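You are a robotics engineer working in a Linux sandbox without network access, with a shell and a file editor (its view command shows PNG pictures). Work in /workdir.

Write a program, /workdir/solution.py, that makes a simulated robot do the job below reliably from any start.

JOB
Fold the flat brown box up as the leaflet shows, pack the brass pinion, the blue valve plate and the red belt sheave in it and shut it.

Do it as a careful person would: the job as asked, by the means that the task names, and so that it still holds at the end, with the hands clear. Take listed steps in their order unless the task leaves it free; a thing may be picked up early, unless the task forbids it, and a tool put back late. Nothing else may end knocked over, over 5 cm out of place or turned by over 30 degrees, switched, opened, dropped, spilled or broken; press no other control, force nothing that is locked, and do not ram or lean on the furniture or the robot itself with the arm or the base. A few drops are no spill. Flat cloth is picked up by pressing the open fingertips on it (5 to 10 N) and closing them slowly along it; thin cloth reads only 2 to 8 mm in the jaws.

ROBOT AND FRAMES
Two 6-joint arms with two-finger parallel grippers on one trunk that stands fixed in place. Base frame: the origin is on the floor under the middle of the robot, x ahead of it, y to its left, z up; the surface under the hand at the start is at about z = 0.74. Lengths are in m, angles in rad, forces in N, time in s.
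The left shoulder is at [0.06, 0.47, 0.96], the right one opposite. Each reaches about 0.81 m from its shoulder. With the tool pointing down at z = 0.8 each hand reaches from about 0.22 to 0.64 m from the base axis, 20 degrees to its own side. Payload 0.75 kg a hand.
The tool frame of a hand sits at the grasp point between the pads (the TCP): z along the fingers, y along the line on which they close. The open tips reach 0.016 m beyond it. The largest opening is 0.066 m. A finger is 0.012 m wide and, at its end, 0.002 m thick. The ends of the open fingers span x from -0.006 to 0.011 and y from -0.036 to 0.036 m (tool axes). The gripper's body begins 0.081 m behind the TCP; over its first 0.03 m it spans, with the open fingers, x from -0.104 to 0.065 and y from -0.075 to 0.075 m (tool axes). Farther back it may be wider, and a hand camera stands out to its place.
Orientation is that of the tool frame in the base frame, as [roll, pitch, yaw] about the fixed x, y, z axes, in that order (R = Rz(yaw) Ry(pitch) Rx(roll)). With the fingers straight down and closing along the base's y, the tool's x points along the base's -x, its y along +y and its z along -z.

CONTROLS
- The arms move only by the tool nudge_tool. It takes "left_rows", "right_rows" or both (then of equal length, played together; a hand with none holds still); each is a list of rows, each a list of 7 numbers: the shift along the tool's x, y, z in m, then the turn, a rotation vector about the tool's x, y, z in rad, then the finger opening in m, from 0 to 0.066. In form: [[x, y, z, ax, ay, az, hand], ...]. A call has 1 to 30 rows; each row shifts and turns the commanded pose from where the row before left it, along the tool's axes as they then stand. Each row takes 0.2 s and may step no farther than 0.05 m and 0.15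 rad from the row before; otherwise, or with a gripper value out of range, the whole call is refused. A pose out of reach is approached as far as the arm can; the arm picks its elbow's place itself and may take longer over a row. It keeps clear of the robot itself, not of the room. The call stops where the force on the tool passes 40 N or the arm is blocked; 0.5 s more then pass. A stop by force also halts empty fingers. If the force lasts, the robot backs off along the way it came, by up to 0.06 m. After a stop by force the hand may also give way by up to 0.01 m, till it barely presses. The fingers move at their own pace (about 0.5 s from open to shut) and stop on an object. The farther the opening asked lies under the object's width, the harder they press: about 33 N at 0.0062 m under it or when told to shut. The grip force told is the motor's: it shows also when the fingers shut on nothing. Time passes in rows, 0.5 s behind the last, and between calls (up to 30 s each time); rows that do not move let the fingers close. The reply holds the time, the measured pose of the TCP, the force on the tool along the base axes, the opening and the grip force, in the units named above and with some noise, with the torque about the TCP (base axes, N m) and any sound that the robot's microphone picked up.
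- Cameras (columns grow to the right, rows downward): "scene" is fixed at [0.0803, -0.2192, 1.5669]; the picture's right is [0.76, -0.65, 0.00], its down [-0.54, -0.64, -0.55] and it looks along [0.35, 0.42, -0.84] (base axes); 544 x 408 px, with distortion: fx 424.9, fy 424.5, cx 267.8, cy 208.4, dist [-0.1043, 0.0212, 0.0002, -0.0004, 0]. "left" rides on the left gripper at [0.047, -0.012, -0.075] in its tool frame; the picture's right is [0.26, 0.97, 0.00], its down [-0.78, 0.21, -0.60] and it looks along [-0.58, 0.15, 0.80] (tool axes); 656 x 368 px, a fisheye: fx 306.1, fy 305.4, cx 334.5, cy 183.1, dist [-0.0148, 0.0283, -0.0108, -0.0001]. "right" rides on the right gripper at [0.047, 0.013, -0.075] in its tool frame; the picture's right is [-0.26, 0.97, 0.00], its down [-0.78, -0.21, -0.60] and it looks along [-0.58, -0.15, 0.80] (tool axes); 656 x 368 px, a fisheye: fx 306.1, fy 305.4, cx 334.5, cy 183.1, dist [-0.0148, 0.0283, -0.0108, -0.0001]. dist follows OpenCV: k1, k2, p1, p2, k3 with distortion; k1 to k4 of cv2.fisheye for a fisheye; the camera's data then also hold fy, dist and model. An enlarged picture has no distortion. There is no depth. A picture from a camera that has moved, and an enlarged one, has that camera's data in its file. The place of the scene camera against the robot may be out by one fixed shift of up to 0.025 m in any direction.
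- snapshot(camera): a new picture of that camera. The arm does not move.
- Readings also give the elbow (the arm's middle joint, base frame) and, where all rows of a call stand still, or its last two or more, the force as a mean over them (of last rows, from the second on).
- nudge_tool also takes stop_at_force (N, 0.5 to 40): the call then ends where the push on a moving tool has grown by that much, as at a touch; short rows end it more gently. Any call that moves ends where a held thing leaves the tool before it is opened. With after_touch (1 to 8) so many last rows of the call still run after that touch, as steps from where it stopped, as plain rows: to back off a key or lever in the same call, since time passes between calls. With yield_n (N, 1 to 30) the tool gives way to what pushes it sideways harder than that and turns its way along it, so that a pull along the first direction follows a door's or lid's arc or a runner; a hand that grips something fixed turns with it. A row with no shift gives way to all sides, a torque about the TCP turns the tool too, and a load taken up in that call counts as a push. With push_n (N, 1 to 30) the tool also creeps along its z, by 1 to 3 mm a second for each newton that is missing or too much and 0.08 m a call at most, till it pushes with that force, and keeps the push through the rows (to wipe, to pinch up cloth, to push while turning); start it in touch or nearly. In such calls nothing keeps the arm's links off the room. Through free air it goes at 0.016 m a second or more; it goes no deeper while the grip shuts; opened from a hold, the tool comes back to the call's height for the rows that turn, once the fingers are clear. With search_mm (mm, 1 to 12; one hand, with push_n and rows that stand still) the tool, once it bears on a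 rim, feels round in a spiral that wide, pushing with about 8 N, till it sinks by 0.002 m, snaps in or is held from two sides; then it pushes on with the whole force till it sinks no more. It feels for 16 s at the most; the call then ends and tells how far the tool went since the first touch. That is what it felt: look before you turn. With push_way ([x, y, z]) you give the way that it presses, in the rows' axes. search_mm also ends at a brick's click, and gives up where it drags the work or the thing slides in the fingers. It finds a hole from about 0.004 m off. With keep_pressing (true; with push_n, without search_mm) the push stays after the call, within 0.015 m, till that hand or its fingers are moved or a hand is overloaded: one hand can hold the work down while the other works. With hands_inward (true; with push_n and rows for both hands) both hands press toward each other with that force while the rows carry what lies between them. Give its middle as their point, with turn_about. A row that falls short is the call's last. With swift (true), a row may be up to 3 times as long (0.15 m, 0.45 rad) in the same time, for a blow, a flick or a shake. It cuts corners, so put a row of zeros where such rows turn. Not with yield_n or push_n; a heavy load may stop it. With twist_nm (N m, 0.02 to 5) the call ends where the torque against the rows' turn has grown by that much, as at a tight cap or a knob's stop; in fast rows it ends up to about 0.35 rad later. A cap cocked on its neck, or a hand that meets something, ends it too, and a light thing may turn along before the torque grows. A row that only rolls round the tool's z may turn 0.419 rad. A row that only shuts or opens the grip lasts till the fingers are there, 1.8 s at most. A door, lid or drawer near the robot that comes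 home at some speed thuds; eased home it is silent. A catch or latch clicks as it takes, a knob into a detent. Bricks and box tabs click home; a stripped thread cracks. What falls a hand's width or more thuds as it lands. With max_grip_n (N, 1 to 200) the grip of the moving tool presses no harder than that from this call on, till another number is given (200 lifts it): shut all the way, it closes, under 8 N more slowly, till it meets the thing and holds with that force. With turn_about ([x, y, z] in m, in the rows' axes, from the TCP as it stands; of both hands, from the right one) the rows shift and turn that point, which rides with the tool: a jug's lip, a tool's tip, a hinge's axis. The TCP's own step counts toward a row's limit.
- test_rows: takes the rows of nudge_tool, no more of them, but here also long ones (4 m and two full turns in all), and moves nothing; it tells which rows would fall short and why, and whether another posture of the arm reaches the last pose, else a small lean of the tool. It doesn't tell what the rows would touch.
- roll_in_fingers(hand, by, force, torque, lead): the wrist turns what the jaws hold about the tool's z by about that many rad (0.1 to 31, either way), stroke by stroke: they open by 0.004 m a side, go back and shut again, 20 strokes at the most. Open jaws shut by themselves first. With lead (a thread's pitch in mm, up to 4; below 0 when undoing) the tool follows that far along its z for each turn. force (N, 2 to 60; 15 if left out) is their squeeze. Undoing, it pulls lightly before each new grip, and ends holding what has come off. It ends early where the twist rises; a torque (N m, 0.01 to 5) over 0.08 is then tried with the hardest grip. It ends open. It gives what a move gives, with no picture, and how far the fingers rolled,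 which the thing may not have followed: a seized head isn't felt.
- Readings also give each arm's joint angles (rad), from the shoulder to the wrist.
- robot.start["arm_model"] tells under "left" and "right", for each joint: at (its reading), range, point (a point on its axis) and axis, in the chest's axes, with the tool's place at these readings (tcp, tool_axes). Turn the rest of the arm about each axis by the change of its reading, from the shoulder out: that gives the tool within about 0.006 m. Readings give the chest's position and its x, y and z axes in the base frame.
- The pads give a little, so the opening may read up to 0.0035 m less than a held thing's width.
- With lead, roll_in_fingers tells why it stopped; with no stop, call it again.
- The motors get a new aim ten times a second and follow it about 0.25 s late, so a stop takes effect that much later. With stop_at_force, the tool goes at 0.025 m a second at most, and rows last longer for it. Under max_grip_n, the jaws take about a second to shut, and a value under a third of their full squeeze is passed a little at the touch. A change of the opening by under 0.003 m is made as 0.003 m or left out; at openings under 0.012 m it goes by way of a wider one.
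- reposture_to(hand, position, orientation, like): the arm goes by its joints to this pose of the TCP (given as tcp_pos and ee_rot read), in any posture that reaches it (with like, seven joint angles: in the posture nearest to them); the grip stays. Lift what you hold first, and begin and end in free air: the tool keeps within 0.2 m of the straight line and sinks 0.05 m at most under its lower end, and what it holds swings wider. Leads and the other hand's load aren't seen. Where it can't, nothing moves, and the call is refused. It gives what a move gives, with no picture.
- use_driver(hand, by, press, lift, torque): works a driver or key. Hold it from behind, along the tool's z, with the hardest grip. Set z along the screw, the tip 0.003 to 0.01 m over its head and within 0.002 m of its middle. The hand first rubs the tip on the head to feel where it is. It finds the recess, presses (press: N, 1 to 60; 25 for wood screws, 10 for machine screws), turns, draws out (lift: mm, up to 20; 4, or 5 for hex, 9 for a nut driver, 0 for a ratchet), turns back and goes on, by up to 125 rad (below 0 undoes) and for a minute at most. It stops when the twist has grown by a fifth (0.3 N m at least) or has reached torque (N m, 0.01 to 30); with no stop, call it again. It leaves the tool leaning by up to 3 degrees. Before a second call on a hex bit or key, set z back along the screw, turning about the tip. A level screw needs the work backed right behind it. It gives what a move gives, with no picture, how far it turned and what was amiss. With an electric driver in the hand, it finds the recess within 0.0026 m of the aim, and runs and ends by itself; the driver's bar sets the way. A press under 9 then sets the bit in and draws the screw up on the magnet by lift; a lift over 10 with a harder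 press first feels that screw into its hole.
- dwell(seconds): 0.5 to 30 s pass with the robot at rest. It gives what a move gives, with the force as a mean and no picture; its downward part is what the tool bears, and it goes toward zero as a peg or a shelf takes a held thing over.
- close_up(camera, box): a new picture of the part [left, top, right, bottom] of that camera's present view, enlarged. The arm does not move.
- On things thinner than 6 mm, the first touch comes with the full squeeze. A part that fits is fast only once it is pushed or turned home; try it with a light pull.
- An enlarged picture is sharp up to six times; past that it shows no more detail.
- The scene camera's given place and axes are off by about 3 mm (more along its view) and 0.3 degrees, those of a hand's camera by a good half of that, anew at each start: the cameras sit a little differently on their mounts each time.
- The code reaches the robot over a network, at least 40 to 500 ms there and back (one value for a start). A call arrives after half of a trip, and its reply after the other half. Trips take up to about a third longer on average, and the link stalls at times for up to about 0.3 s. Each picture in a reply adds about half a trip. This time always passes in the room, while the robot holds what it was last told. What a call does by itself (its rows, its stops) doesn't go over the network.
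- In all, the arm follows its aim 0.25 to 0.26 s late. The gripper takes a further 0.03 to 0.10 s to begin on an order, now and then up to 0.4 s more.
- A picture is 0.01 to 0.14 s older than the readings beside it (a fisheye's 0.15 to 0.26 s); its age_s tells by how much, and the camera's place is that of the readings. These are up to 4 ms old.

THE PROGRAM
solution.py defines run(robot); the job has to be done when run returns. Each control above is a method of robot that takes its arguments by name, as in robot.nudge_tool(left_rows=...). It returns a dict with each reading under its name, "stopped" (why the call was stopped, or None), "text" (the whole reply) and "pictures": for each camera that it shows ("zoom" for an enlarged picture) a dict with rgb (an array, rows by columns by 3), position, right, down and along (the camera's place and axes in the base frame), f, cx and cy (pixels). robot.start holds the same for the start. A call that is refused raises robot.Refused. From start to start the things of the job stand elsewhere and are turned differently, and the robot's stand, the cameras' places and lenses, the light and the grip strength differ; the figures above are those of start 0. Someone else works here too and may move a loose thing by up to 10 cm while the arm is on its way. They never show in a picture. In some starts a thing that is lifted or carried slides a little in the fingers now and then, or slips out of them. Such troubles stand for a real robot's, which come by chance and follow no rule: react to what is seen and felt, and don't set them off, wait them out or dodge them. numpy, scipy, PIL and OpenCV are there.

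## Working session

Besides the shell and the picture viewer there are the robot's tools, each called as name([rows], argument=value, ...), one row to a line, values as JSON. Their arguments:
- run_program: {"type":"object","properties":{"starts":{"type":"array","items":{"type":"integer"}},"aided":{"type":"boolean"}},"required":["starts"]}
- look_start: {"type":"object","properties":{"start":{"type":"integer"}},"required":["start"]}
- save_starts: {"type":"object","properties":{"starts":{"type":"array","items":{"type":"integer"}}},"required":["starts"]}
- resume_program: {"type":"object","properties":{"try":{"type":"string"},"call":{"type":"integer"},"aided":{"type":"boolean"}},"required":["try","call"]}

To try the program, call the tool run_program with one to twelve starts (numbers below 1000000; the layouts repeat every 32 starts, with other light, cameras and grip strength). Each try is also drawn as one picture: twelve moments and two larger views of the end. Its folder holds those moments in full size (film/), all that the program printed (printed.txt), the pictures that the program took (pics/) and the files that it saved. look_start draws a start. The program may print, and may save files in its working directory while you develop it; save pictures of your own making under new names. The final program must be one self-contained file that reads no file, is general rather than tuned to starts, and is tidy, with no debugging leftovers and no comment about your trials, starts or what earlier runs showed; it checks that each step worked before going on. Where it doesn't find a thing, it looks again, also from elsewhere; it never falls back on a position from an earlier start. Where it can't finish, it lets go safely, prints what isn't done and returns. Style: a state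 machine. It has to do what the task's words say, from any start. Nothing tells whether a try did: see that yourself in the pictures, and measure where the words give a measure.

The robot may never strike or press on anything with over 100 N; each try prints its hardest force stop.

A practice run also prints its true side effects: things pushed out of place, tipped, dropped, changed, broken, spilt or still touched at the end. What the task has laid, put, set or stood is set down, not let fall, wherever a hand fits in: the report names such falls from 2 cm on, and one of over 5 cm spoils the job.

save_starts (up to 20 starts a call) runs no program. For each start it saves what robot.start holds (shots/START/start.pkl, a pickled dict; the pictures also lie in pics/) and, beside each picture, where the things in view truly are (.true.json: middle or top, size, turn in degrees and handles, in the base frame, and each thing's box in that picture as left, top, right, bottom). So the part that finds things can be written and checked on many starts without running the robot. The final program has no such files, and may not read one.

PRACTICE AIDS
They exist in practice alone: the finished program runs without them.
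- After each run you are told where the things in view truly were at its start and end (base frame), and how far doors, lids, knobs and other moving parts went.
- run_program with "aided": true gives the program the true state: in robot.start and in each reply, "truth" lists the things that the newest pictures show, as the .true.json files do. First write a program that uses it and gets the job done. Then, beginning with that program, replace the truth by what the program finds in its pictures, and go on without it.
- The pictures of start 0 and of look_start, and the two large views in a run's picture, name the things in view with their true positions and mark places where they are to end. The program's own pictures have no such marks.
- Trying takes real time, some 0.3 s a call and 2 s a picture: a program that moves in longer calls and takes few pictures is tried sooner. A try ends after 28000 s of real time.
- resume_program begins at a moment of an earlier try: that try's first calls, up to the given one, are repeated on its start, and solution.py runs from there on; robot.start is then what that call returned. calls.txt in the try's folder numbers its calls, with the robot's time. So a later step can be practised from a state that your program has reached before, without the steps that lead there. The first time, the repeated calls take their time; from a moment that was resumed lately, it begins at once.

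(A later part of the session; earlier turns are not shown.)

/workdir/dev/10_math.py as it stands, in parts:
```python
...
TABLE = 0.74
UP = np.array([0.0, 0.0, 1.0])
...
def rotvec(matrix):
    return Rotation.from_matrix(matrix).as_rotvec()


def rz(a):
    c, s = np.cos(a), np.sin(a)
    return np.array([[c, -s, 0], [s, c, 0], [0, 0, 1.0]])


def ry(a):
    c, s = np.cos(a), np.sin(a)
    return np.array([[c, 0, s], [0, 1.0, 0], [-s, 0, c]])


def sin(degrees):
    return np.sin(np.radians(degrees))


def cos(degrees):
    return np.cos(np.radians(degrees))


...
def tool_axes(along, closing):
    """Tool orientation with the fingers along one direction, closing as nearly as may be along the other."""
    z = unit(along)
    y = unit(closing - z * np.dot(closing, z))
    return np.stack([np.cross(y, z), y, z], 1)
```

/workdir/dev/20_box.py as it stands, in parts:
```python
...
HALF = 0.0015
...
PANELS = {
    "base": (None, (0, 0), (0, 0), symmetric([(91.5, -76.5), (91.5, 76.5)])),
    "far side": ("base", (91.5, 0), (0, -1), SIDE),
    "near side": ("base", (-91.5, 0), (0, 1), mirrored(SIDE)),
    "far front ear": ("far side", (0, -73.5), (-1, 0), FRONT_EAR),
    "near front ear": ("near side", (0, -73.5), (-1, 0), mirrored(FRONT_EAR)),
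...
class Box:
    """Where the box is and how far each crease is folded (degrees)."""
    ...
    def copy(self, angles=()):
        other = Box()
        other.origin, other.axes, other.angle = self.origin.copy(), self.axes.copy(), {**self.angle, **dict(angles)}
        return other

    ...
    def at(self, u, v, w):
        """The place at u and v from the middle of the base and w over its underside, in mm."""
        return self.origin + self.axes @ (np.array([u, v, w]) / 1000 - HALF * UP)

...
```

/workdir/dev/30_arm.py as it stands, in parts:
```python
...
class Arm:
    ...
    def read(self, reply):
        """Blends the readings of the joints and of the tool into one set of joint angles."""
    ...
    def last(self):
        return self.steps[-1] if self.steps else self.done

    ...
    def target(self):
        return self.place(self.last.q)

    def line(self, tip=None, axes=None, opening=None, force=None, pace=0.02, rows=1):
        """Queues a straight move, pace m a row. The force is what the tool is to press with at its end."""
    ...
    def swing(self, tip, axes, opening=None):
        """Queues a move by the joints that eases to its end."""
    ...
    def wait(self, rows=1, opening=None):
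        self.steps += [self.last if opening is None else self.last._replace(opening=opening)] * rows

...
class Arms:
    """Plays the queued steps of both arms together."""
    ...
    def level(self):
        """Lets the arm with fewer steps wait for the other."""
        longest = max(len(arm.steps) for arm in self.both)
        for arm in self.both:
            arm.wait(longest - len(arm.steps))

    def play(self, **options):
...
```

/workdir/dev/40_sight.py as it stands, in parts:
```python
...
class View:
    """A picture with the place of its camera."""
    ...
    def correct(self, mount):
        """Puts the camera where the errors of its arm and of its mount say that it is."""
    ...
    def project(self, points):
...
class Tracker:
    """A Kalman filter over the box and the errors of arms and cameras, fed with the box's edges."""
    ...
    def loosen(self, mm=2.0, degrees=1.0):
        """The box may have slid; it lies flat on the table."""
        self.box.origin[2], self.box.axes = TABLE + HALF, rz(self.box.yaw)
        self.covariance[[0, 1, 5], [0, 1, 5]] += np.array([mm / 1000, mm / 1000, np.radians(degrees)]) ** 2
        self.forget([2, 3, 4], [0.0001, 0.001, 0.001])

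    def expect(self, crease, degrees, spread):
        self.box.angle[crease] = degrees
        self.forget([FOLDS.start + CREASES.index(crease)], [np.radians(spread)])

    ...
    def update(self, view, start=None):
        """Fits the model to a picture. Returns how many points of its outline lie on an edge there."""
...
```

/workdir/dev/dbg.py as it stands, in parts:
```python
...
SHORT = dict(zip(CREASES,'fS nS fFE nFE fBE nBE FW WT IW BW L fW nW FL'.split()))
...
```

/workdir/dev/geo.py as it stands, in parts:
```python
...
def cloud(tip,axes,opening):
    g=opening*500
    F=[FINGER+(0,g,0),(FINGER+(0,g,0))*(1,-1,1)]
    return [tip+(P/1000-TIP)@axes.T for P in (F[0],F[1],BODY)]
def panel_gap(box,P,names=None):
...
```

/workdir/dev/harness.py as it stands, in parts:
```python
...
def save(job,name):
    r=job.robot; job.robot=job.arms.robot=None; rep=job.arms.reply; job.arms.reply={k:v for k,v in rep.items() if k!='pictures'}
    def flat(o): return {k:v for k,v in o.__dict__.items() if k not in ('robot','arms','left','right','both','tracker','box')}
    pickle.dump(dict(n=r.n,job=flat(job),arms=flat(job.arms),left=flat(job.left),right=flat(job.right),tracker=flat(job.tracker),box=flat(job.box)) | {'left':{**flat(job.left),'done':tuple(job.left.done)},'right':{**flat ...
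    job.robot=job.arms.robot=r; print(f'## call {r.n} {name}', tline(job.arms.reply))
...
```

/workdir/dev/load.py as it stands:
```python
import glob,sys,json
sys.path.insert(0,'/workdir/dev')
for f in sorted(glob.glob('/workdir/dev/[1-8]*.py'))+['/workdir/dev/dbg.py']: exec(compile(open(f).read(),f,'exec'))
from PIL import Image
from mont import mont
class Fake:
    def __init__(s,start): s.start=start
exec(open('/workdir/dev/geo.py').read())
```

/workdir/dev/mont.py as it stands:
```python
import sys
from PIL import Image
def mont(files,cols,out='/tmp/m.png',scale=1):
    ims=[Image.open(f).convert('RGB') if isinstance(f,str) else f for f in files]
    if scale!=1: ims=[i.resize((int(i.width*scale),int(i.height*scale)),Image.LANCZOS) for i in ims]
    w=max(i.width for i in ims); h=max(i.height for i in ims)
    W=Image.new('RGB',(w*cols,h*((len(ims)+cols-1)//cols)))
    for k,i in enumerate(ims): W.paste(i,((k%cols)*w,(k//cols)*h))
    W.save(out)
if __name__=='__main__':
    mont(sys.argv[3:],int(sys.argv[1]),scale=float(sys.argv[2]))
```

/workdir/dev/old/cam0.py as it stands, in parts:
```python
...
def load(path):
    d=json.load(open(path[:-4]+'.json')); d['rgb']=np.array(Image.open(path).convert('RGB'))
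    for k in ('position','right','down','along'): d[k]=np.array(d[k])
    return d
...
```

resume_program(try="021_start7", call=24, aided=true)

```text
start 7: the program ran to its end; ended at 62 s after 12 calls; force stops 0; side effects: sb box is still touched; picture: runs/022_start7/film.png
truly, at the start (base frame, m): flat brown box middle [0.348, 0.102, 0.741], turned 3.0 degrees; brass pinion middle [0.541, -0.043, 0.749], turned 1.0 degrees; flat brown box inside top [0.348, 0.104, 0.743], turned 3.0 degrees; blue valve plate middle [0.525, -0.208, 0.749], turned -43.0 degrees; red belt sheave middle [0.427, -0.156, 0.749], turned -140.0 degrees; flat brown box back wall middle [0.342, 0.201, 0.741], turned to -0.0 degrees (shut 90.0, open 0.0); flat brown box left side middle [0.234, 0.096, 0.741], turned to 0.0 degrees (shut 90.0, open 0.0); flat brown box front wall middle [0.354, 0.003, 0.741], turned to -0.0 degrees (shut 90.0, open 0.0); flat brown box inner wall middle [0.357, -0.048, 0.741], turned to 0.0 degrees (shut 90.0, open 0.0); flat brown box right side middle [0.462, 0.109, 0.741], turned to 0.0 degrees (shut 90.0, open 0.0); flat brown box left back ear middle [0.229, 0.194, 0.741], turned to 0.0 degrees (shut 90.0, open 0.0); flat brown box wall top middle [0.355, -0.023, 0.741], turned to -0.0 degrees (shut 90.0, open 0.0); flat brown box right back ear middle [0.456, 0.207, 0.741], turned to 0.0 degrees (shut 90.0, open 0.0); flat brown box left front ear middle [0.24, -0.006, 0.741], turned to -0.0 degrees (shut 90.0, open 0.0); flat brown box right front ear middle [0.468, 0.007, 0.741], turned to -0.0 degrees (shut 90.0, open 0.0); flat brown box lid middle [0.337, 0.295, 0.741], turned to 0.0 degrees (shut 90.0, open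 0.0)
truly, at the end (base frame, m): flat brown box middle [0.344, 0.107, 0.741], turned 6.0 degrees; brass pinion middle [0.541, -0.043, 0.749], turned 1.0 degrees; flat brown box inside top [0.344, 0.109, 0.743], turned 6.0 degrees; blue valve plate middle [0.525, -0.208, 0.749], turned -43.0 degrees; red belt sheave middle [0.427, -0.156, 0.749], turned -140.0 degrees; flat brown box right side middle [0.433, 0.116, 0.764], turned to 95.3 degrees (shut 90.0, open 0.0); flat brown box right back ear middle [0.441, 0.209, 0.765], turned to -44.4 degrees (shut 90.0, open 0.0); flat brown box left side middle [0.23, 0.095, 0.742], turned to 0.0 degrees (shut 90.0, open 0.0); flat brown box front wall middle [0.354, 0.008, 0.742], turned to 0.0 degrees (shut 90.0, open 0.0); flat brown box wall top middle [0.357, -0.018, 0.742], turned to -0.0 degrees (shut 90.0, open 0.0); flat brown box back wall middle [0.334, 0.206, 0.741], turned to 0.0 degrees (shut 90.0, open 0.0); flat brown box left front ear middle [0.241, -0.006, 0.742], turned to 0.0 degrees (shut 90.0, open 0.0); flat brown box right front ear middle [0.462, 0.025, 0.766], turned to -44.3 degrees (shut 90.0, open 0.0); flat brown box left back ear middle [0.22, 0.193, 0.742], turned to 0.0 degrees (shut 90.0, open 0.0); flat brown box inner wall middle [0.359, -0.043, 0.742], turned to -0.0 degrees (shut 90.0, open 0.0); flat brown box right lid wing middle [0.427, 0.313, 0.742], turned to 0.0 degrees (shut 90.0, open 0.0)
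truly, parts that move: flat brown box back wall turns from 90 (shut) to 0 (open) degrees: -0 at the start, -0 to -0 on the way, 0 at the end; flat brown box left side turns from 90 (shut) to 0 (open) degrees: 0 at the start, 0 to 0 on the way, 0 at the end; flat brown box front wall turns from 90 (shut) to 0 (open) degrees: -0 at the start, -0 to -0 on the way, 0 at the end; flat brown box inner wall turns from 90 (shut) to 0 (open) degrees: 0 at the start, 0 to 0 on the way, -0 at the end; flat brown box right side turns from 90 (shut) to 0 (open) degrees: 0 at the start, 0 to 161.3 on the way, 95.3 at the end; flat brown box left back ear turns from 90 (shut) to 0 (open) degrees: 0 at the start, 0 to 0 on the way, 0 at the end; flat brown box wall top turns from 90 (shut) to 0 (open) degrees: -0 at the start, -0 to -0 on the way, -0 at the end; flat brown box right back ear turns from 90 (shut) to 0 (open) degrees: 0 at the start, -78.9 to 0 on the way, -44.4 at the end
look left 80 est [0.345 0.11 ] y6.0 fS=10(1)
look right 21 est [0.345 0.11 ] y6.0 fS=10(1)
ready t=43 [0.344, 0.107, 0.741] y6.0 t0 fS=12 | l [112.1  30.5   6.8] e[-1.6  0.5 -2.1] F[-2  2  4] g66.0 | r [-35.3  -6.2   4.1] e[-0.3 -1.2 -0.9] F[-1 -2 25] g60.0 
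60 t=46 [0.344, 0.107, 0.741] y6.0 t0 fS=58 | l [80.7 28.7 36. ] e[-4.7 -1.3 -2.6] F[14 -7 -2] g66.0 | r [-35.2  -6.1   4.2] e[-0.2 -1.1 -0.8] F[-4 -2 27] g60.0 
90 t=47 [0.344, 0.107, 0.741] y6.0 t0 fS=108 | l [48.7 28.6 42.6] e[-12.   -1.4  -3.8] F[11 -5 -2] g66.0 | r [-35.2  -6.1   4.2] e[-0.2 -1.1 -0.8] F[-3 -2 27] g60.0 
120 t=49 [0.344, 0.107, 0.741] y6.0 t0 fS=136 fBE=-3 | l [30.1 27.6 37.1] e[-11.5  -2.4  -4.9] F[14 -8  0] g66.0 | r [-35.2  -6.1   4.2] e[-0.2 -1.1 -0.8] F[-3 -3 28] g60.0 
135 t=50 [0.344, 0.107, 0.741] y6.0 t0 fS=141 fBE=-12 | l [27.3 28.  34.3] e[-6.1 -2.  -2. ] F[15 -8  2] g66.0 | r [-35.3  -6.    4.2] e[-0.3 -1.  -0.8] F[-3 -2 28] g60.0 
150 t=52 [0.344, 0.107, 0.741] y6.0 t0 fS=148 fBE=-29 | l [24.3 27.6 30.2] e[-2.8 -2.4  1.6] F[ 9 -3 18] g66.0 | r [-35.2  -6.    4.2] e[-0.2 -1.  -0.8] F[-3 -2 26] g60.0 
165 t=53 [0.344, 0.107, 0.741] y6.0 t0 fS=161 fBE=-77 | l [20.2 27.6 21.8] e[-2.7 -2.4  2.1] F[ 5 -3 22] g65.6 | r [-35.1  -6.    4.2] e[-0.1 -1.  -0.8] F[-3 -2 25] g60.0 
held t=60 [0.344, 0.107, 0.741] y6.0 t0 fS=161 fBE=-79 | l [20.  27.6 21.6] e[-2.9 -2.4  2. ] F[ 5 -2 22] g65.6 
back t=62 [0.344, 0.107, 0.741] y6.0 t0 fS=95 fBE=-44 | l [74.7 31.8 40.2] e[-1.9  1.8 -2. ] F[-7  7  1] g66.0 | r [-35.2  -6.    4.2] e[-0.2 -1.  -0.8] F[-2 -1 27] g60.0 
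## call 36 over t=62 [0.344, 0.107, 0.741] y6.0 t0 fS=95 fBE=-44
```

```bash
cd /workdir; cat > /tmp/t.py <<'E'
exec(open('/workdir/dev/load.py').read())
import pickle
tiles=[]
S=0.003
ys=np.arange(0.70,-0.50,-S); xs=np.arange(0.80,0.10,-S)
G=np.stack([*np.meshgrid(xs,ys,indexing='ij'),np.full((len(xs),len(ys)),TABLE)],-1)
for s in range(16):
    st=pickle.load(open(f'/workdir/shots/{s}/start.pkl','rb')); v=View(st['pictures']['scene'],'scene')
    px=v.project(G).astype(np.float32); im=cv2.remap(np.asarray(v.picture['rgb']),px[...,0],px[...,1],cv2.INTER_LINEAR)
    for x in (0.2,0.4,0.6): cv2.line(im,(0,int((0.8-x)/S)),(len(ys),int((0.8-x)/S)),(255,255,0),1)
    cv2.line(im,(int(0.7/S),0),(int(0.7/S),len(xs)),(255,255,0),1)
    cv2.putText(im,str(s),(3,20),0,0.7,(255,255,255),2); tiles.append(im)
    T={t['name']:t for t in json.load(open(f'/workdir/shots/{s}/pics/000_scene.true.json'))}
    print(s,np.round(v.eye,2),[ (T[n]['centre'][:2],T[n]['yaw']) for n in ('flat brown box','brass pinion','blue valve plate','red belt sheave') if n in T])
cv2.imwrite('/tmp/m.png',np.vstack([np.hstack(tiles[i:i+4]) for i in range(0,16,4)])[...,::-1])
E
python3 /tmp/t.py
```

```text
Traceback (most recent call last):
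  File "/tmp/t.py", line 13, in <module>
    T={t['name']:t for t in json.load(open(f'/workdir/shots/{s}/pics/000_scene.true.json'))}
       ~^^^^^^^^
TypeError: string indices must be integers, not 'str'
```

View /tmp/m.png

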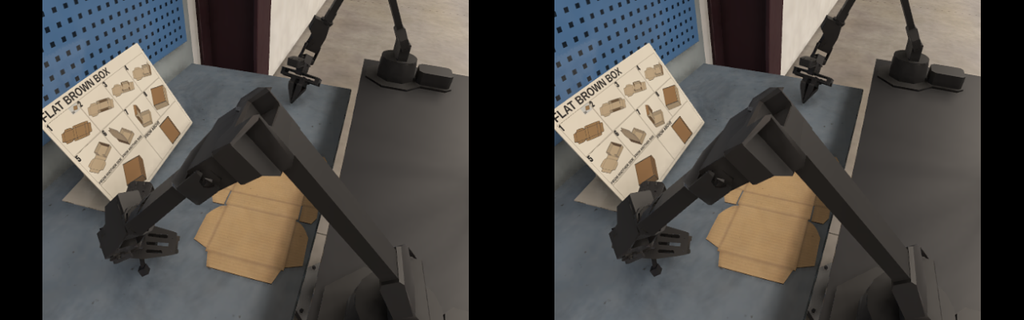

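```bash
cd /workdir; sed -i "s/000_scene.true.json'))}/000_scene.true.json'))['things']}/" /tmp/t.py; python3 /tmp/t.py
```

```text
0 [ 0.08 -0.22  1.57] [([0.436, 0.18], 21.0), ([0.35, -0.041], -85.0), ([0.382, -0.143], -67.0), ([0.464, -0.098], -1.0)]
1 [0.33 0.79 1.52] [([0.405, 0.091], 23.0), ([0.319, -0.123], 133.0), ([0.579, -0.146], 159.0), ([0.48, -0.099], 8.0)]
2 [-0.    0.78  1.36] [([0.41, 0.209], 17.0), ([0.513, -0.178], -158.0), ([0.365, -0.1], 62.0), ([0.365, -0.229], 7.0)]
3 [-0.01  1.44  1.82] [([0.469, 0.159], 10.0), ([0.262, -0.136], -81.0), ([0.344, -0.115], -79.0), ([0.568, -0.132], -56.0)]
4 [ 0.14 -0.68  1.92] [([0.392, 0.004], -28.0), ([0.326, -0.302], 19.0), ([0.509, -0.22], -106.0), ([0.584, -0.29], -176.0)]
5 [ 0.04 -0.4   1.5 ] [([0.503, 0.198], 3.0), ([0.339, -0.046], -150.0), ([0.48, -0.083], -146.0), ([0.397, -0.179], -103.0)]
6 [-0.1  -0.81  2.13] [([0.382, 0.317], 2.0), ([0.418, 0.002], 59.0), ([0.515, 0.026], 59.0), ([0.465, -0.183], -172.0)]
7 [0.18 0.72 1.36] [([0.348, 0.102], 3.0), ([0.541, -0.043], 1.0), ([0.525, -0.208], -43.0), ([0.427, -0.156], -140.0)]
8 [0.22 0.72 1.43] [([0.468, 0.15], 29.0), ([0.416, -0.27], 176.0), ([0.653, -0.144], 161.0), ([0.4, -0.167], -12.0)]
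9 [0.26 0.83 1.39] [([0.439, 0.175], -11.0), ([0.44, -0.144], -84.0), ([0.35, -0.117], 0.0), ([0.468, -0.302], 81.0)]
10 [ 0.22 -1.07  1.51] [([0.387, 0.083], -37.0), ([0.284, -0.095], 175.0), ([0.391, -0.317], -6.0), ([0.551, -0.123], -70.0)]
11 [-0.23  0.77  1.82] [([0.371, 0.237], -39.0), ([0.511, -0.174], 161.0), ([0.48, -0.252], -8.0), ([0.47, -0.067], -22.0)]
12 [ 0.19 -0.4   1.55] [([0.333, 0.156], 19.0), ([0.524, -0.181], 52.0), ([0.301, -0.077], -106.0), ([0.434, -0.18], 169.0)]
13 [0.09 0.72 1.43] [([0.353, 0.12], 12.0), ([0.529, -0.104], 52.0), ([0.278, -0.16], 146.0), ([0.378, -0.175], 25.0)]
14 [ 0.07 -1.02  1.58] [([0.419, 0.017], -7.0), ([0.292, -0.276], -168.0), ([0.323, -0.189], 29.0), ([0.602, -0.138], -168.0)]
15 [0.02 1.08 1.52] [([0.432, 0.074], -27.0), ([0.322, -0.188], -113.0), ([0.276, -0.271], -174.0), ([0.426, -0.275], 143.0)]
```

View /tmp/m.png

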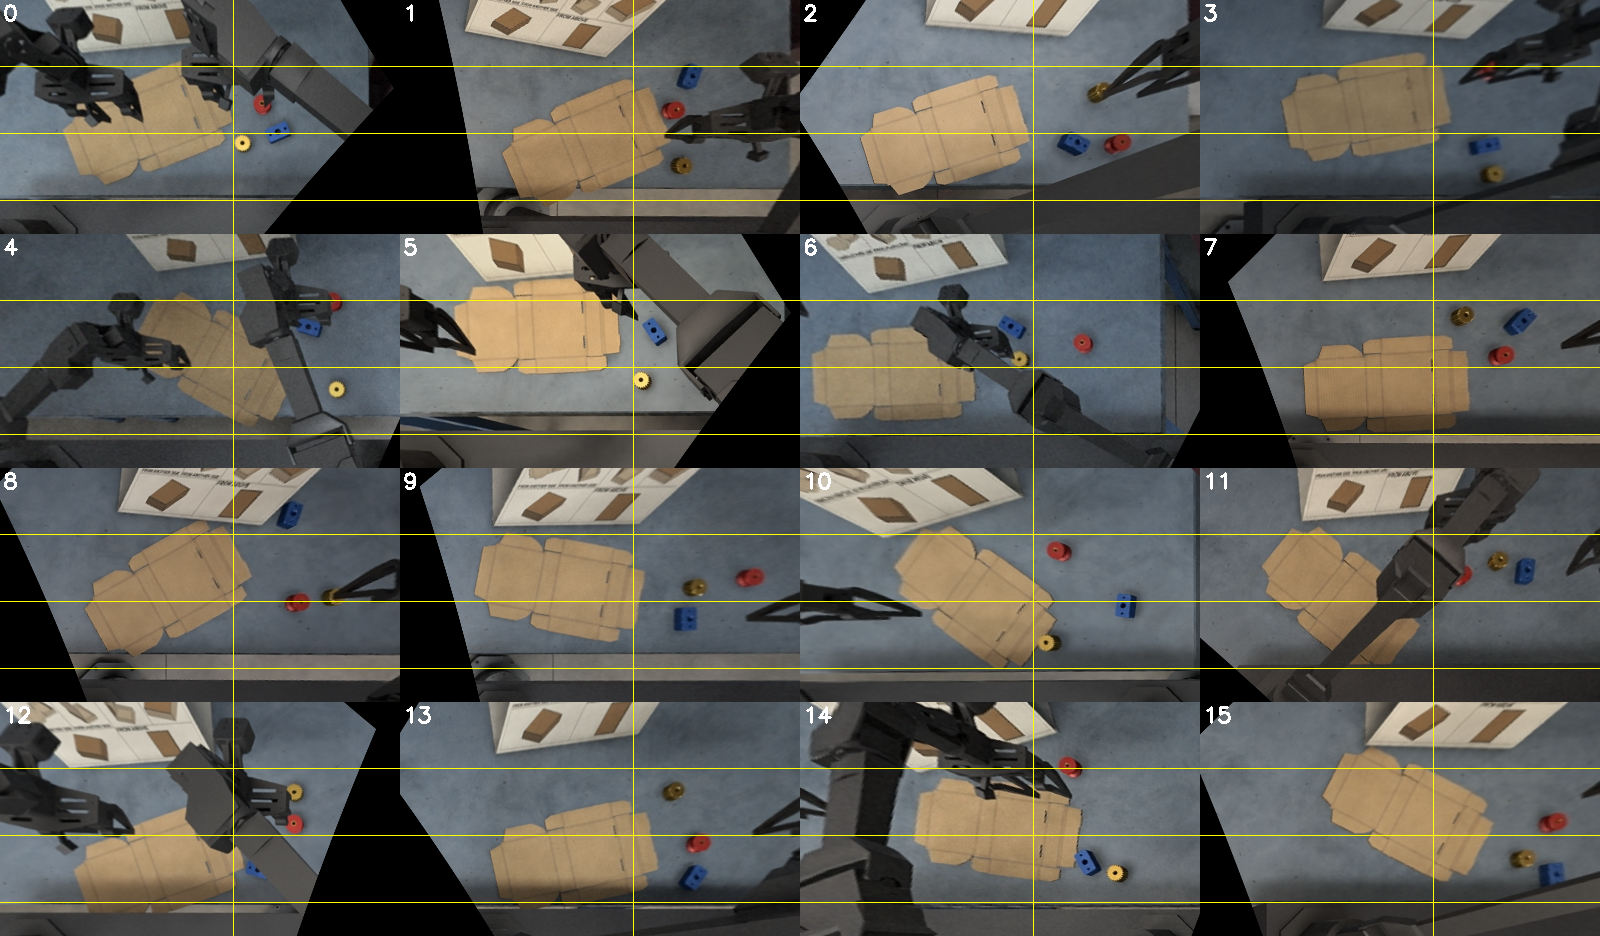

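```bash
cd /workdir; cat > dev/50_job.py <<'E'


# The job

DOWN = np.diag([-1.0, 1.0, -1.0])
SAFE = TABLE + 0.08


def finger_corners(axes, depth):
    """The corners of the shut fingers, from their tips up to that height over the tips."""
    corners = []
    for a, b in ((1, 1), (1, -1), (-1, 1), (-1, -1)):
        end, edge = axes @ [0.0055 * a, 0.0015 * b, 0], axes @ [0.36 * a, 0.42 * b, -1]
        corners += [end, end + edge * (depth - end[2]) / edge[2]]
    return np.array(corners)


class Hands:
    """Looking, travelling and the ways of handling card that all steps share."""

    def __init__(self, robot):
        self.robot, self.arms = robot, Arms(robot)
        self.left, self.right = self.arms.both
        self.tracker = Tracker(self.arms)

    @property
    def box(self):
        return self.tracker.box

    def view(self, arm):
        picture = self.robot.snapshot(camera=arm.name)["pictures"][arm.name]
        view = View(picture, arm.name, arm)
        view.correct(self.tracker.mount[arm.name])
        return view

    def overview(self, middle, size):
        """An enlarged picture of the scene camera round a point."""
        whole = View(self.robot.start["pictures"]["scene"], "scene")
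        whole.correct(self.tracker.mount["scene"])
        limits = np.array(whole.rgb.shape[1::-1]) - 1
        half = size * whole.picture["f"] / np.linalg.norm(middle - whole.eye) * np.array([4 / 3, 1])
        half = np.minimum(half, limits / 2)
        centre = np.clip(whole.project(middle), half, limits - half)
        frame = [int(x) for x in (*(centre - half), *(centre + half))]
        view = View(self.robot.close_up(camera="scene", box=frame)["pictures"]["zoom"], "scene")
        view.correct(self.tracker.mount["scene"])
        return view

    def look(self, mm=2.0, degrees=1.0):
        """Finds the box anew with all cameras."""
        self.arms.play()
        self.tracker.loosen(mm, degrees)
        views = [self.overview(self.box.at(0, 50, 20), 0.22), self.view(self.left), self.view(self.right)]
        return [self.tracker.update(view) for view in views]

    def tool(self, toward_u, toward_v, closing):
        """Tool axes that lean by so many degrees from straight down; closing is a heading on the box."""
        along = self.box.way(np.tan(np.radians(toward_u)), np.tan(np.radians(toward_v)), -1)
        return tool_axes(along, self.box.way(cos(closing), sin(closing), 0))

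    @staticmethod
    def rise(arm, height=SAFE):
        if arm.last.force.any():
            arm.line(force=np.zeros(3), rows=2)
        tip = arm.target[0]
        if tip[2] < height:
            arm.line([tip[0], tip[1], height], pace=0.025)

    def hover(self, arm, tip, axes, opening, height=SAFE):
        """Travels to a place over this one."""
        self.rise(arm, height)
        arm.swing(np.array([tip[0], tip[1], max(height, tip[2])]), axes, opening)

    @staticmethod
    def land(arm, tip, force):
        """Comes down until the lowest corner of the fingertips bears on the point's level."""
        tip = tip + UP * 0.0055 * abs(arm.target[1][2, 0])
        if arm.target[0][2] > tip[2] + 0.02:
            arm.line(tip + 0.02 * UP, pace=0.025)
        arm.line(tip, pace=0.007)
        arm.line(force=-force * UP, rows=2 + int(force / 10))

    def pin(self, arm, u, v, axes, force=24.0):
        """Holds the card down with two fingertips."""
        self.hover(arm, self.box.at(u, v, 3), axes, 0.05)
        self.arms.level()
        self.land(arm, self.box.at(u, v, 2), force)

    def drag(self, arm, x, y, yaw=0.0):
        """Slides the pinned box to a new place."""
        tip, axes = arm.target
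        turn = rz(yaw - self.box.yaw)
        origin = np.array([x, y, self.box.origin[2]])
        way = np.linalg.norm(origin - self.box.origin) + 0.1 * abs(yaw - self.box.yaw)
        arm.line(force=-10 * UP, rows=2)
        arm.line(origin + turn @ (tip - self.box.origin), turn @ axes, pace=0.012)
        arm.wait(2)
        self.arms.play()
        reached, reached_axes = arm.pose
        turn = rz(rotvec(reached_axes @ axes.T)[2])
        self.box.origin, self.box.axes = reached + turn @ (self.box.origin - tip), turn @ self.box.axes
        return way


class Flap:
    """A panel whose neighbour lies flat, and the finger that works on it from outside."""

    def __init__(self, box, name, along, width, axes, opening):
        _, pivot, axis, _ = PANELS[name]
        self.name, self.width, self.axes, self.opening = name, width / 1000, axes, opening
        self.crease = box.at(*(np.array(pivot) + along * np.abs(axis)), 1.5)
        self.out = box.way(axis[1] * -1, axis[0], 0)
        self.finger = axes[:, 1] * np.sign(axes[:, 1] @ self.out) * opening / 2

    def spoke(self, degrees):
        return self.out * cos(degrees) + UP * sin(degrees)

    def tip(self, degrees, radius, under=HALF):
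        """Where the tool is when its outer finger is at the panel's outer face."""
        return self.crease + radius * self.spoke(degrees) - under * self.spoke(degrees + 90) - self.finger


class Job(Hands):
    def calibrate(self):
        for lean, spin, height in ((0, 0, 0.20), (40, -80, 0.10), (15, 80, 0.12), (45, 20, 0.09)):
            for arm in self.arms.both:
                axes = rz(-arm.side * (1.0 + lean / 80)) @ ry(-np.radians(lean)) @ DOWN @ rz(np.radians(spin))
                arm.swing(np.array([0.38, 0.06 + 0.13 * arm.side, TABLE + height]), axes)
            self.look(0, 0)

    def raise_edge(self, arm, holder, flap, push):
        """Lifts a flat panel's edge by friction, far enough for it to stay off the table."""
        start = flap.tip(0, flap.width + 0.009)
        self.land(arm, start, 4)
        drop = arm.target[0] - start
        arm.line(flap.tip(0, flap.width) + drop, pace=0.004)
        self.arms.level()
        held = holder.last.force
        holder.line(force=held + 0.45 * push * flap.out, rows=3)
        arm.line(force=-push * flap.out - 2 * UP, rows=3)
        for degrees in range(4, 49, 4):
            arm.line(flap.tip(degrees, flap.width) + drop,
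                     force=min(4.5, degrees / 4) * flap.spoke(degrees + 90) - push * flap.spoke(degrees))
        self.arms.level()
        holder.line(force=held, rows=2)
        arm.line(force=np.zeros(3), rows=2)
        arm.line(flap.tip(0, flap.width + 0.012) + 0.04 * UP, pace=0.015)
        self.tracker.expect(flap.name, 13, 8)

    def bend(self, arm, flap, peak):
        """Gets behind a raised panel, bends it past upright and waits for the crease to set."""
        now = self.box.angle[flap.name]
        drop = UP * 0.0055 * abs(flap.axes[2, 0])
        outside = flap.tip(0, flap.width + 0.012) + drop
        arm.line(outside + UP * max(0.001, flap.width * sin(now) - 0.012), flap.axes, pace=0.012)
        for degrees in np.arange(max(now, 12), 61, 6):
            arm.line(flap.tip(degrees, flap.width) + drop - 0.008 * UP + 0.002 * flap.out, force=-5 * flap.out)
        for degrees in np.linspace(max(now, 66), peak, 15):
            arm.line(flap.tip(degrees, flap.width - 0.008) + drop * (degrees > 110),
                     force=(0.045 * degrees + 0.3 * max(0, degrees - 135)) * flap.spoke(degrees + 90))
        arm.wait(22)
        for degrees in np.linspace(peak - 10, 65, 7):
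            arm.line(flap.tip(degrees, flap.width - 0.008), force=np.zeros(3))
        self.tracker.expect(flap.name, 0.585 * peak, 6)

    def fold_side(self, name):
        sign = 1 if name == "far" else -1
        arm, holder = self.left, self.right

        def flap():
            return Flap(self.box, name + " side", 20, 45, self.tool(-14 * sign, -15, 180), 0.05)

        self.pin(holder, -25 * sign, 0, self.tool(0, 35, 0))
        self.hover(arm, flap().tip(0, 0.054), flap().axes, 0.05)
        self.look()
        self.raise_edge(arm, holder, flap(), 13)
        self.look(3, 2)
        self.bend(arm, flap(), 151)
        for ear in (" front ear", " back ear"):
            self.tracker.expect(name + ear, -20, 12)
        self.rise(arm)
        self.look(3, 2)

    def fold_ear(self, arm, name, axes, peak):
        """Sweeps the shut fingers round the corner with the ear before them."""
        corners = finger_corners(axes, 0.016)
        pivot = PANELS[name][1][1]
        u = PANELS[PANELS[name][0]][1][0]

        def place(degrees, clear=0.0):
            along = self.box.way(-np.sign(u) * sin(degrees), np.sign(pivot) * cos(degrees), 0)
            inward = self.box.way(-np.sign(u) * cos(degrees), -np.sign(pivot) * sin(degrees), 0)
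            touch = corners[np.argmax(corners @ inward)]
            tip = self.box.at(u, pivot, 29) + (0.033 - corners.mean(0) @ along) * along
            return tip - (touch @ inward + HALF + clear) * inward, inward

        first = min(self.box.angle[name], 60) - 12
        self.hover(arm, place(first, 0.006)[0], axes, 0.0)
        arm.line(place(first, 0.006)[0], pace=0.015)
        for degrees in np.linspace(first, peak, 18):
            tip, inward = place(degrees)
            arm.line(tip, force=0.018 * max(0, degrees) * inward)
        arm.wait(10)
        for degrees in np.linspace(peak - 15, 75, 4):
            arm.line(place(degrees)[0], force=np.zeros(3))
        self.rise(arm)
        self.tracker.expect(name, 0.55 * peak, 8)
E
cat > dev/dry.py <<'E'
# offline walk-through with clearance figures
exec(open('/workdir/dev/load.py').read())
import pickle
class Dry(Job):
    verbose=True
    def look(self,*a,**k): self.arms.play(); return [99]*3
def _play(self,**o):
    import inspect
    who=[f.function for f in inspect.stack()[1:4] if f.function not in ('look','<module>')]
    if not any(a.steps for a in self.both): self.sounds=''; return
    n=max(len(a.steps) for a in self.both); self.level(); box=self.job.box
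    gap=(1e9,0); body={a.name:(1e9,'') for a in self.both}; q3={a.name:9 for a in self.both}; q5=dict(q3); dq=dict.fromkeys(q3,0); xm=dict(q3); xx=dict.fromkeys(q3,0); last=None
    for i,st in enumerate(zip(*[a.steps for a in self.both])):
        if last is not None and all(np.allclose(s.q,l.q) for s,l in zip(st,last)): continue
        C=[]
        for k,(a,s) in enumerate(zip(self.both,st)):
            c=cloud(*a.place(s.q),s.opening); C.append(np.vstack(c)[::3]); P=c[2][::2]
            g={SHORT.get(k,k):v for k,v in panel_gap(box,P[P[:,2]<TABLE+0.26]).items()} if (P[:,2]<TABLE+0.26).any() else {}; g['table']=(P[:,2].min()-TABLE)*1000
            m=min(g,key=g.get); body[a.name]=min(body[a.name],(g[m],f'{m}@{i}'))
            q3[a.name]=min(q3[a.name],s.q[2]); q5[a.name]=min(q5[a.name],abs(s.q[4])); low=C[-1][C[-1][:,2]<0.875]
            if len(low): xm[a.name]=min(xm[a.name],low[:,0].min()); xx[a.name]=max(xx[a.name],low[:,0].max())
            if last is not None: dq[a.name]=max(dq[a.name],np.abs(s.q-last[k].q).max())
        gap=min(gap,(cKDTree(C[0]).query(C[1])[0].min()*1000,i)); last=st
    print(f"{'/'.join(who[:2]):28s} n={n:3d} gap={gap[0]:.0f}@{gap[1]} "+' | '.join(f"{a.name[0]}: body {body[a.name][0]:.0f} {body[a.name][1]} q3 {q3[a.name]:.2f} q5 {q5[a.name]:.2f} dq {dq[a.name]:.2f} x {xm[a.name]:.2f}..{xx[a.name]:.2f} q456 {np.round(a.steps[-1].q[3:],1)}" for a in self.both))
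    for a in self.both: a.done=a.steps[-1]; a.q=a.done.q.copy(); a.opening=a.done.opening; a.steps=[]
    self.sounds=''
Arms.play=_play
def dry(x,y,yaw=0,angles={}):
    job=Dry(Fake(pickle.load(open('/workdir/shots/8/start.pkl','rb')))); job.arms.job=job; job.tracker.box=Box(x,y,np.radians(yaw)).copy(angles); return job
E
cat > /tmp/t.py <<'E'
exec(open('/workdir/dev/dry.py').read())
j=dry(0.42,0.10); j.calibrate()
j.fold_side('near'); j.drag(j.right,0.385,0.10); j.fold_side('far')
j.pin(j.right,0,-10,j.tool(0,35,0),18)
for n in ('far','near'): j.fold_ear(j.left,n+' back ear',j.tool(0,-10,180),150); j.look()
j.rise(j.right); j.hover(j.right,j.box.at(110,-110,80),j.tool(15,25,0),0); j.arms.level()
j.pin(j.left,0,10,j.tool(0,-35,180),18)
for n in ('far','near'): j.fold_ear(j.right,n+' front ear',j.tool(15,25,0),150); j.look()
E
python3 /tmp/t.py
```

```text
calibrate                    n=  9 gap=39@8 l: body 289 table@8 q3 1.20 q5 1.31 dq 0.15 x 9.00..0.00 q456 [0.  1.3 0.3] | r: body 289 table@8 q3 1.06 q5 1.39 dq 0.11 x 9.00..0.00 q456 [ 0.   1.5 -0.1]
calibrate                    n= 24 gap=51@0 l: body 122 L@10 q3 1.62 q5 0.68 dq 0.11 x 0.35..0.42 q456 [-1.1  0.7  0.6] | r: body 125 table@23 q3 1.09 q5 0.03 dq 0.09 x 0.33..0.47 q456 [-2.1 -0.6  0.1]
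calibrate                    n= 27 gap=144@9 l: body 124 L@0 q3 1.94 q5 0.69 dq 0.08 x 0.31..0.43 q456 [-0.2  0.8  2.1] | r: body 128 table@0 q3 1.55 q5 0.00 dq 0.09 x 0.33..0.49 q456 [0.1 0.9 1. ]
calibrate                    n= 15 gap=167@0 l: body 101 L@10 q3 1.96 q5 0.75 dq 0.13 x 0.31..0.45 q456 [-1.2  0.8  2.5] | r: body 104 table@14 q3 1.57 q5 0.62 dq 0.19 x 0.31..0.45 q456 [ 1.2  0.6 -1.6]Traceback (most recent call last):
  File "/tmp/t.py", line 3, in <module>
    j.fold_side('near'); j.drag(j.right,0.385,0.10); j.fold_side('far')
    ~~~~~~~~~~~^^^^^^^^
  File "/workdir/dev/50_job.py", line 173, in fold_side
    self.pin(holder, -25 * sign, 0, self.tool(0, 35, 0))
    ~~~~~~~~^^^^^^^^^^^^^^^^^^^^^^^^^^^^^^^^^^^^^^^^^^^^
  File "/workdir/dev/50_job.py", line 87, in pin
    self.land(arm, self.box.at(u, v, 2), force)
    ~~~~~~~~~^^^^^^^^^^^^^^^^^^^^^^^^^^^^^^^^^^
  File "/workdir/dev/50_job.py", line 80, in land
    arm.line(tip, pace=0.007)
    ~~~~~~~~^^^^^^^^^^^^^^^^^
  File "/workdir/dev/30_arm.py", line 109, in line
    q = self.solve(start + (tip - start) * share, was @ rotation(turn * share), self.last.q)
  File "/workdir/dev/30_arm.py", line 66, in solve
    raise OutOfReach(f"the {self.name} arm meets a joint limit at {np.round(tip, 3)}")
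OutOfReach: the right arm meets a joint limit at [0.445 0.1   0.745]
```

```bash
cd /workdir; python3 - <<'E'
p='/workdir/dev/50_job.py'; s=open(p).read()
s=s.replace('''    @staticmethod
    def rise(''','''    def outward(self, arm, point, lean, roll=0.0):
        """Tool axes that lean away from the arm's shoulder; unrolled, the fingers close across that heading."""
        heading = np.arctan2(*(point - arm.shoulder)[1::-1])
        return rz(heading) @ ry(-np.radians(lean)) @ DOWN @ rz(np.radians(roll))

    @staticmethod
    def rise(''')
s=s.replace('''    def pin(self, arm, u, v, axes, force=24.0):
        """Holds the card down with two fingertips."""
        self.hover(arm, self.box.at(u, v, 3), axes, 0.05)
''','''    def pin(self, arm, u, v, force=24.0, lean=35):
        """Holds the card down with two fingertips."""
        self.hover(arm, self.box.at(u, v, 3), self.outward(arm, self.box.at(u, v, 3), lean), 0.05)
''')
s=s.replace("self.pin(holder, -25 * sign, 0, self.tool(0, 35, 0))","self.pin(holder, -15 * sign, 0)").replace("self.tool(-14 * sign, -15, 180)","self.tool(-11 * sign, -20, 180)")
s=s.replace("arm.swing(np.array([0.38, 0.06 + 0.13 * arm.side, TABLE + height]), axes)","arm.swing(np.array([0.38, 0.08 + 0.14 * arm.side, TABLE + height]), axes)")
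open(p,'w').write(s)
E
cat > /tmp/t.py <<'E'
exec(open('/workdir/dev/dry.py').read())
j=dry(0.42,0.09); print(j.outward(j.right,j.box.origin,35))
j.fold_side('near'); j.drag(j.right,0.385,0.09); j.fold_side('far')
j.pin(j.right,0,-10,18)
for n in ('far','near'): j.fold_ear(j.left,n+' back ear',j.tool(0,-10,180),150); j.look()
j.rise(j.right); j.hover(j.right,j.box.at(110,-110,80),j.tool(15,25,0),0); j.arms.level()
j.pin(j.left,0,10,18)
for n in ('far','near'): j.fold_ear(j.right,n+' front ear',j.tool(15,25,0),150); j.look()
E
python3 /tmp/t.py
```

```text
[[-0.443 -0.841  0.31 ]
 [-0.689  0.541  0.482]
 [-0.574  0.    -0.819]]
fold_side                    n= 25 gap=8@20 l: body 129 table@24 q3 1.15 q5 0.39 dq 0.11 x 0.23..0.35 q456 [-0.1  0.4 -2.5] | r: body 39 base@15 q3 1.03 q5 0.47 dq 0.09 x 0.32..0.48 q456 [ 0.   0.5 -0. ]
fold_side                    n= 30 gap=2@25 l: body 56 table@10 q3 2.06 q5 0.17 dq 0.06 x 0.20..0.38 q456 [-0.2  0.3 -2.4] | r: body 39 base@0 q3 1.03 q5 0.47 dq 0.00 x 0.32..0.48 q456 [ 0.   0.5 -0. ]
fold_side                    n= 58 gap=0@16 l: body 42 nBE@4 q3 1.88 q5 0.17 dq 0.06 x 0.20..0.44 q456 [-0.2  0.4 -2.3] | r: body 23 nS@0 q3 1.03 q5 0.47 dq 0.00 x 0.32..0.48 q456 [ 0.   0.5 -0. ]
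drag                         n=  7 gap=4@2 l: body 103 nBE@0 q3 2.01 q5 0.43 dq 0.00 x 0.27..0.38 q456 [-0.2  0.4 -2.3] | r: body -0 nFE@4 q3 1.03 q5 0.40 dq 0.05 x 0.29..0.48 q456 [-0.1  0.4  0.1]
fold_side                    n= 17 gap=1@3 l: body 101 nBE@0 q3 0.94 q5 0.43 dq 0.22 x 0.27..0.58 q456 [-0.4  1.3 -2. ] | r: body 2 nS@12 q3 1.17 q5 0.34 dq 0.08 x 0.26..0.44 q456 [ 0.   0.3 -0. ]
fold_side                    n= 30 gap=23@25 l: body 56 table@8 q3 0.94 q5 1.14 dq 0.10 x 0.43..0.60 q456 [-0.4  1.2 -1.9] | r: body 2 nS@14 q3 1.28 q5 0.34 dq 0.00 x 0.26..0.42 q456 [ 0.   0.3 -0. ]
fold_side                    n= 58 gap=1@25 l: body 42 fBE@4 q3 0.94 q5 0.95 dq 0.08 x 0.36..0.60 q456 [-0.4  1.2 -1.9] | r: body 2 nS@0 q3 1.28 q5 0.34 dq 0.00 x 0.26..0.42 q456 [ 0.   0.3 -0. ]
                             n= 49 gap=2@31 l: body 77 fS@45 q3 1.19 q5 0.82 dq 0.14 x 0.37..0.59 q456 [-0.2  0.9 -2. ] | r: body 2 nS@0 q3 1.28 q5 0.34 dq 0.05 x 0.26..0.43 q456 [0.  0.3 0. ]
                             n= 46 gap=8@28 l: body 77 nS@42 q3 1.58 q5 0.48 dq 0.13 x 0.18..0.47 q456 [-0.2  0.7 -2.2] | r: body 17 nFE@0 q3 1.28 q5 0.34 dq 0.00 x 0.27..0.43 q456 [0.  0.3 0. ]
                             n= 93 gap=2@75 l: body -1 nBE@56 q3 2.01 q5 0.01 dq 0.11 x 0.27..0.42 q456 [-0.  -0.1  0. ] | r: body 17 nFE@0 q3 0.88 q5 0.34 dq 0.19 x 0.27..0.58 q456 [0.2 0.6 2.4]Traceback (most recent call last):
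  File "/tmp/t.py", line 8, in <module>
    for n in ('far','near'): j.fold_ear(j.right,n+' front ear',j.tool(15,25,0),150); j.look()
                             ~~~~~~~~~~^^^^^^^^^^^^^^^^^^^^^^^^^^^^^^^^^^^^^^^^^^^^
  File "/workdir/dev/50_job.py", line 204, in fold_ear
    arm.line(place(first, 0.006)[0], pace=0.015)
    ~~~~~~~~^^^^^^^^^^^^^^^^^^^^^^^^^^^^^^^^^^^^
  File "/workdir/dev/30_arm.py", line 109, in line
    q = self.solve(start + (tip - start) * share, was @ rotation(turn * share), self.last.q)
  File "/workdir/dev/30_arm.py", line 66, in solve
    raise OutOfReach(f"the {self.name} arm meets a joint limit at {np.round(tip, 3)}")
OutOfReach: the right arm meets a joint limit at [0.259 0.006 0.807]
```

```bash
cd /workdir; python3 - <<'E'
p='/workdir/dev/50_job.py'; s=open(p).read()
s=s.replace('''    def pin(self, arm, u, v, force=24.0, lean=35):
        """Holds the card down with two fingertips."""
        self.hover(arm, self.box.at(u, v, 3), self.outward(arm, self.box.at(u, v, 3), lean), 0.05)
''','''    def pin(self, arm, u, v, axes, force=24.0):
        """Holds the card down with two fingertips."""
        self.hover(arm, self.box.at(u, v, 3), axes, 0.05)
''')
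a=s.index("    def fold_side"); b=s.index("    def fold_ear")
s=s[:a]+'''    def fold_side(self, name):
        sign = 1 if name == "far" else -1
        arm, holder = self.left, self.right

        def flap(v):
            return Flap(self.box, name + " side", v, 45, self.tool(-11 * sign, -22 if sign > 0 else -12, 180), 0.05)

        self.hover(arm, flap(5).tip(0, 0.054), flap(5).axes, 0.05)
        self.pin(holder, -40 if sign > 0 else 15, -20, self.tool(6, 35, 0))
        self.look()
        self.raise_edge(arm, holder, flap(5), 13)
        self.look(3, 2)
        self.bend(arm, flap(50), 151)
        for ear in (" front ear", " back ear"):
            self.tracker.expect(name + ear, -20, 12)
        self.rise(arm)
        self.look(3, 2)

'''+s[b:]
s=s.replace("""        arm.line(outside + UP * max(0.001""","""        arm.line(outside + 0.035 * UP, flap.axes, pace=0.025)
        arm.line(outside + UP * max(0.001""")
open(p,'w').write(s)
E
cat > /tmp/t.py <<'E'
exec(open('/workdir/dev/dry.py').read())
j=dry(0.385,0.09); 
j.fold_side('far'); j.drag(j.right,0.42,0.08); j.fold_side('near'); j.drag(j.right,0.40,0.08)
j.pin(j.right,0,-30,j.tool(0,35,0),18)
for n in ('near','far'): j.fold_ear(j.left,n+' back ear',j.tool(0,-12,180),150); j.look()
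j.hover(j.right,j.box.at(110,-110,80),j.tool(15,25,0),0); j.hover(j.left,j.box.at(0,60,80),j.tool(0,-30,180),0.05); j.arms.level()
j.pin(j.left,0,15,j.tool(0,-30,180),18)
for n,t in (('far',j.tool(17,25,0)),('near',j.tool(0,18,0))): j.fold_ear(j.right,n+' front ear',t,150); j.look()
E
python3 /tmp/t.py
```

```text
fold_side                    n= 26 gap=48@7 l: body 125 table@14 q3 0.91 q5 1.29 dq 0.08 x 0.44..0.58 q456 [-0.4  1.3 -2. ] | r: body 16 IW@21 q3 1.43 q5 0.38 dq 0.10 x 0.26..0.41 q456 [0.7 0.4 2. ]
fold_side                    n= 30 gap=69@25 l: body 51 table@5 q3 0.91 q5 1.13 dq 0.10 x 0.43..0.60 q456 [-0.4  1.2 -1.9] | r: body 16 IW@0 q3 1.43 q5 0.38 dq 0.00 x 0.26..0.41 q456 [0.7 0.4 2. ]
fold_side                    n= 59 gap=68@27 l: body 49 fBE@5 q3 1.01 q5 0.91 dq 0.08 x 0.36..0.60 q456 [-0.5  1.1 -1.8] | r: body 16 IW@0 q3 1.43 q5 0.38 dq 0.00 x 0.26..0.41 q456 [0.7 0.4 2. ]
drag                         n=  8 gap=88@5 l: body 111 fBE@0 q3 1.31 q5 1.13 dq 0.00 x 0.43..0.54 q456 [-0.5  1.1 -1.8] | r: body 16 IW@2 q3 1.36 q5 0.38 dq 0.02 x 0.26..0.45 q456 [0.7 0.4 2. ]
fold_side                    n= 18 gap=1@3 l: body 106 fBE@0 q3 1.44 q5 0.60 dq 0.18 x 0.23..0.50 q456 [ 0.1  0.6 -2.7] | r: body 16 IW@0 q3 1.13 q5 0.44 dq 0.12 x 0.30..0.50 q456 [0.6 0.6 2. ]
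fold_side                    n= 30 gap=34@10 l: body 70 nBE@10 q3 1.88 q5 0.40 dq 0.05 x 0.20..0.37 q456 [ 0.1  0.5 -2.7] | r: body 16 IW@28 q3 1.13 q5 0.57 dq 0.00 x 0.35..0.50 q456 [0.6 0.6 2. ]
fold_side                    n= 59 gap=28@27 l: body 55 nBE@5 q3 1.86 q5 0.31 dq 0.08 x 0.20..0.44 q456 [ 0.   0.6 -2.5] | r: body 16 IW@0 q3 1.13 q5 0.57 dq 0.00 x 0.35..0.50 q456 [0.6 0.6 2. ]
drag                         n=  6 gap=60@3 l: body 121 nBE@0 q3 1.98 q5 0.57 dq 0.00 x 0.27..0.37 q456 [ 0.   0.6 -2.5] | r: body 16 IW@3 q3 1.13 q5 0.52 dq 0.05 x 0.33..0.50 q456 [0.6 0.5 2. ]
                             n= 49 gap=35@31 l: body 77 nBE@31 q3 1.88 q5 0.48 dq 0.14 x 0.20..0.42 q456 [-0.2  0.7 -2.1] | r: body 16 IW@0 q3 1.22 q5 0.52 dq 0.07 x 0.32..0.48 q456 [0.7 0.6 1.9]
                             n= 47 gap=39@29 l: body 77 fBE@29 q3 1.15 q5 0.72 dq 0.14 x 0.31..0.60 q456 [-0.2  1.  -2. ] | r: body 20 table@0 q3 1.26 q5 0.60 dq 0.00 x 0.32..0.48 q456 [0.7 0.6 1.9]
                             n= 55 gap=25@37 l: body 30 L@18 q3 1.60 q5 0.54 dq 0.14 x 0.32..0.50 q456 [-0.9  0.5 -1.5] | r: body 20 table@0 q3 0.87 q5 0.49 dq 0.18 x 0.32..0.59 q456 [0.2 0.6 2.3]
                             n= 45 gap=29@27 l: body 30 L@0 q3 1.75 q5 0.54 dq 0.00 x 0.32..0.47 q456 [-0.9  0.5 -1.5] | r: body 73 nFE@27 q3 1.31 q5 0.59 dq 0.07 x 0.20..0.44 q456 [0.3 0.8 2.4]
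```

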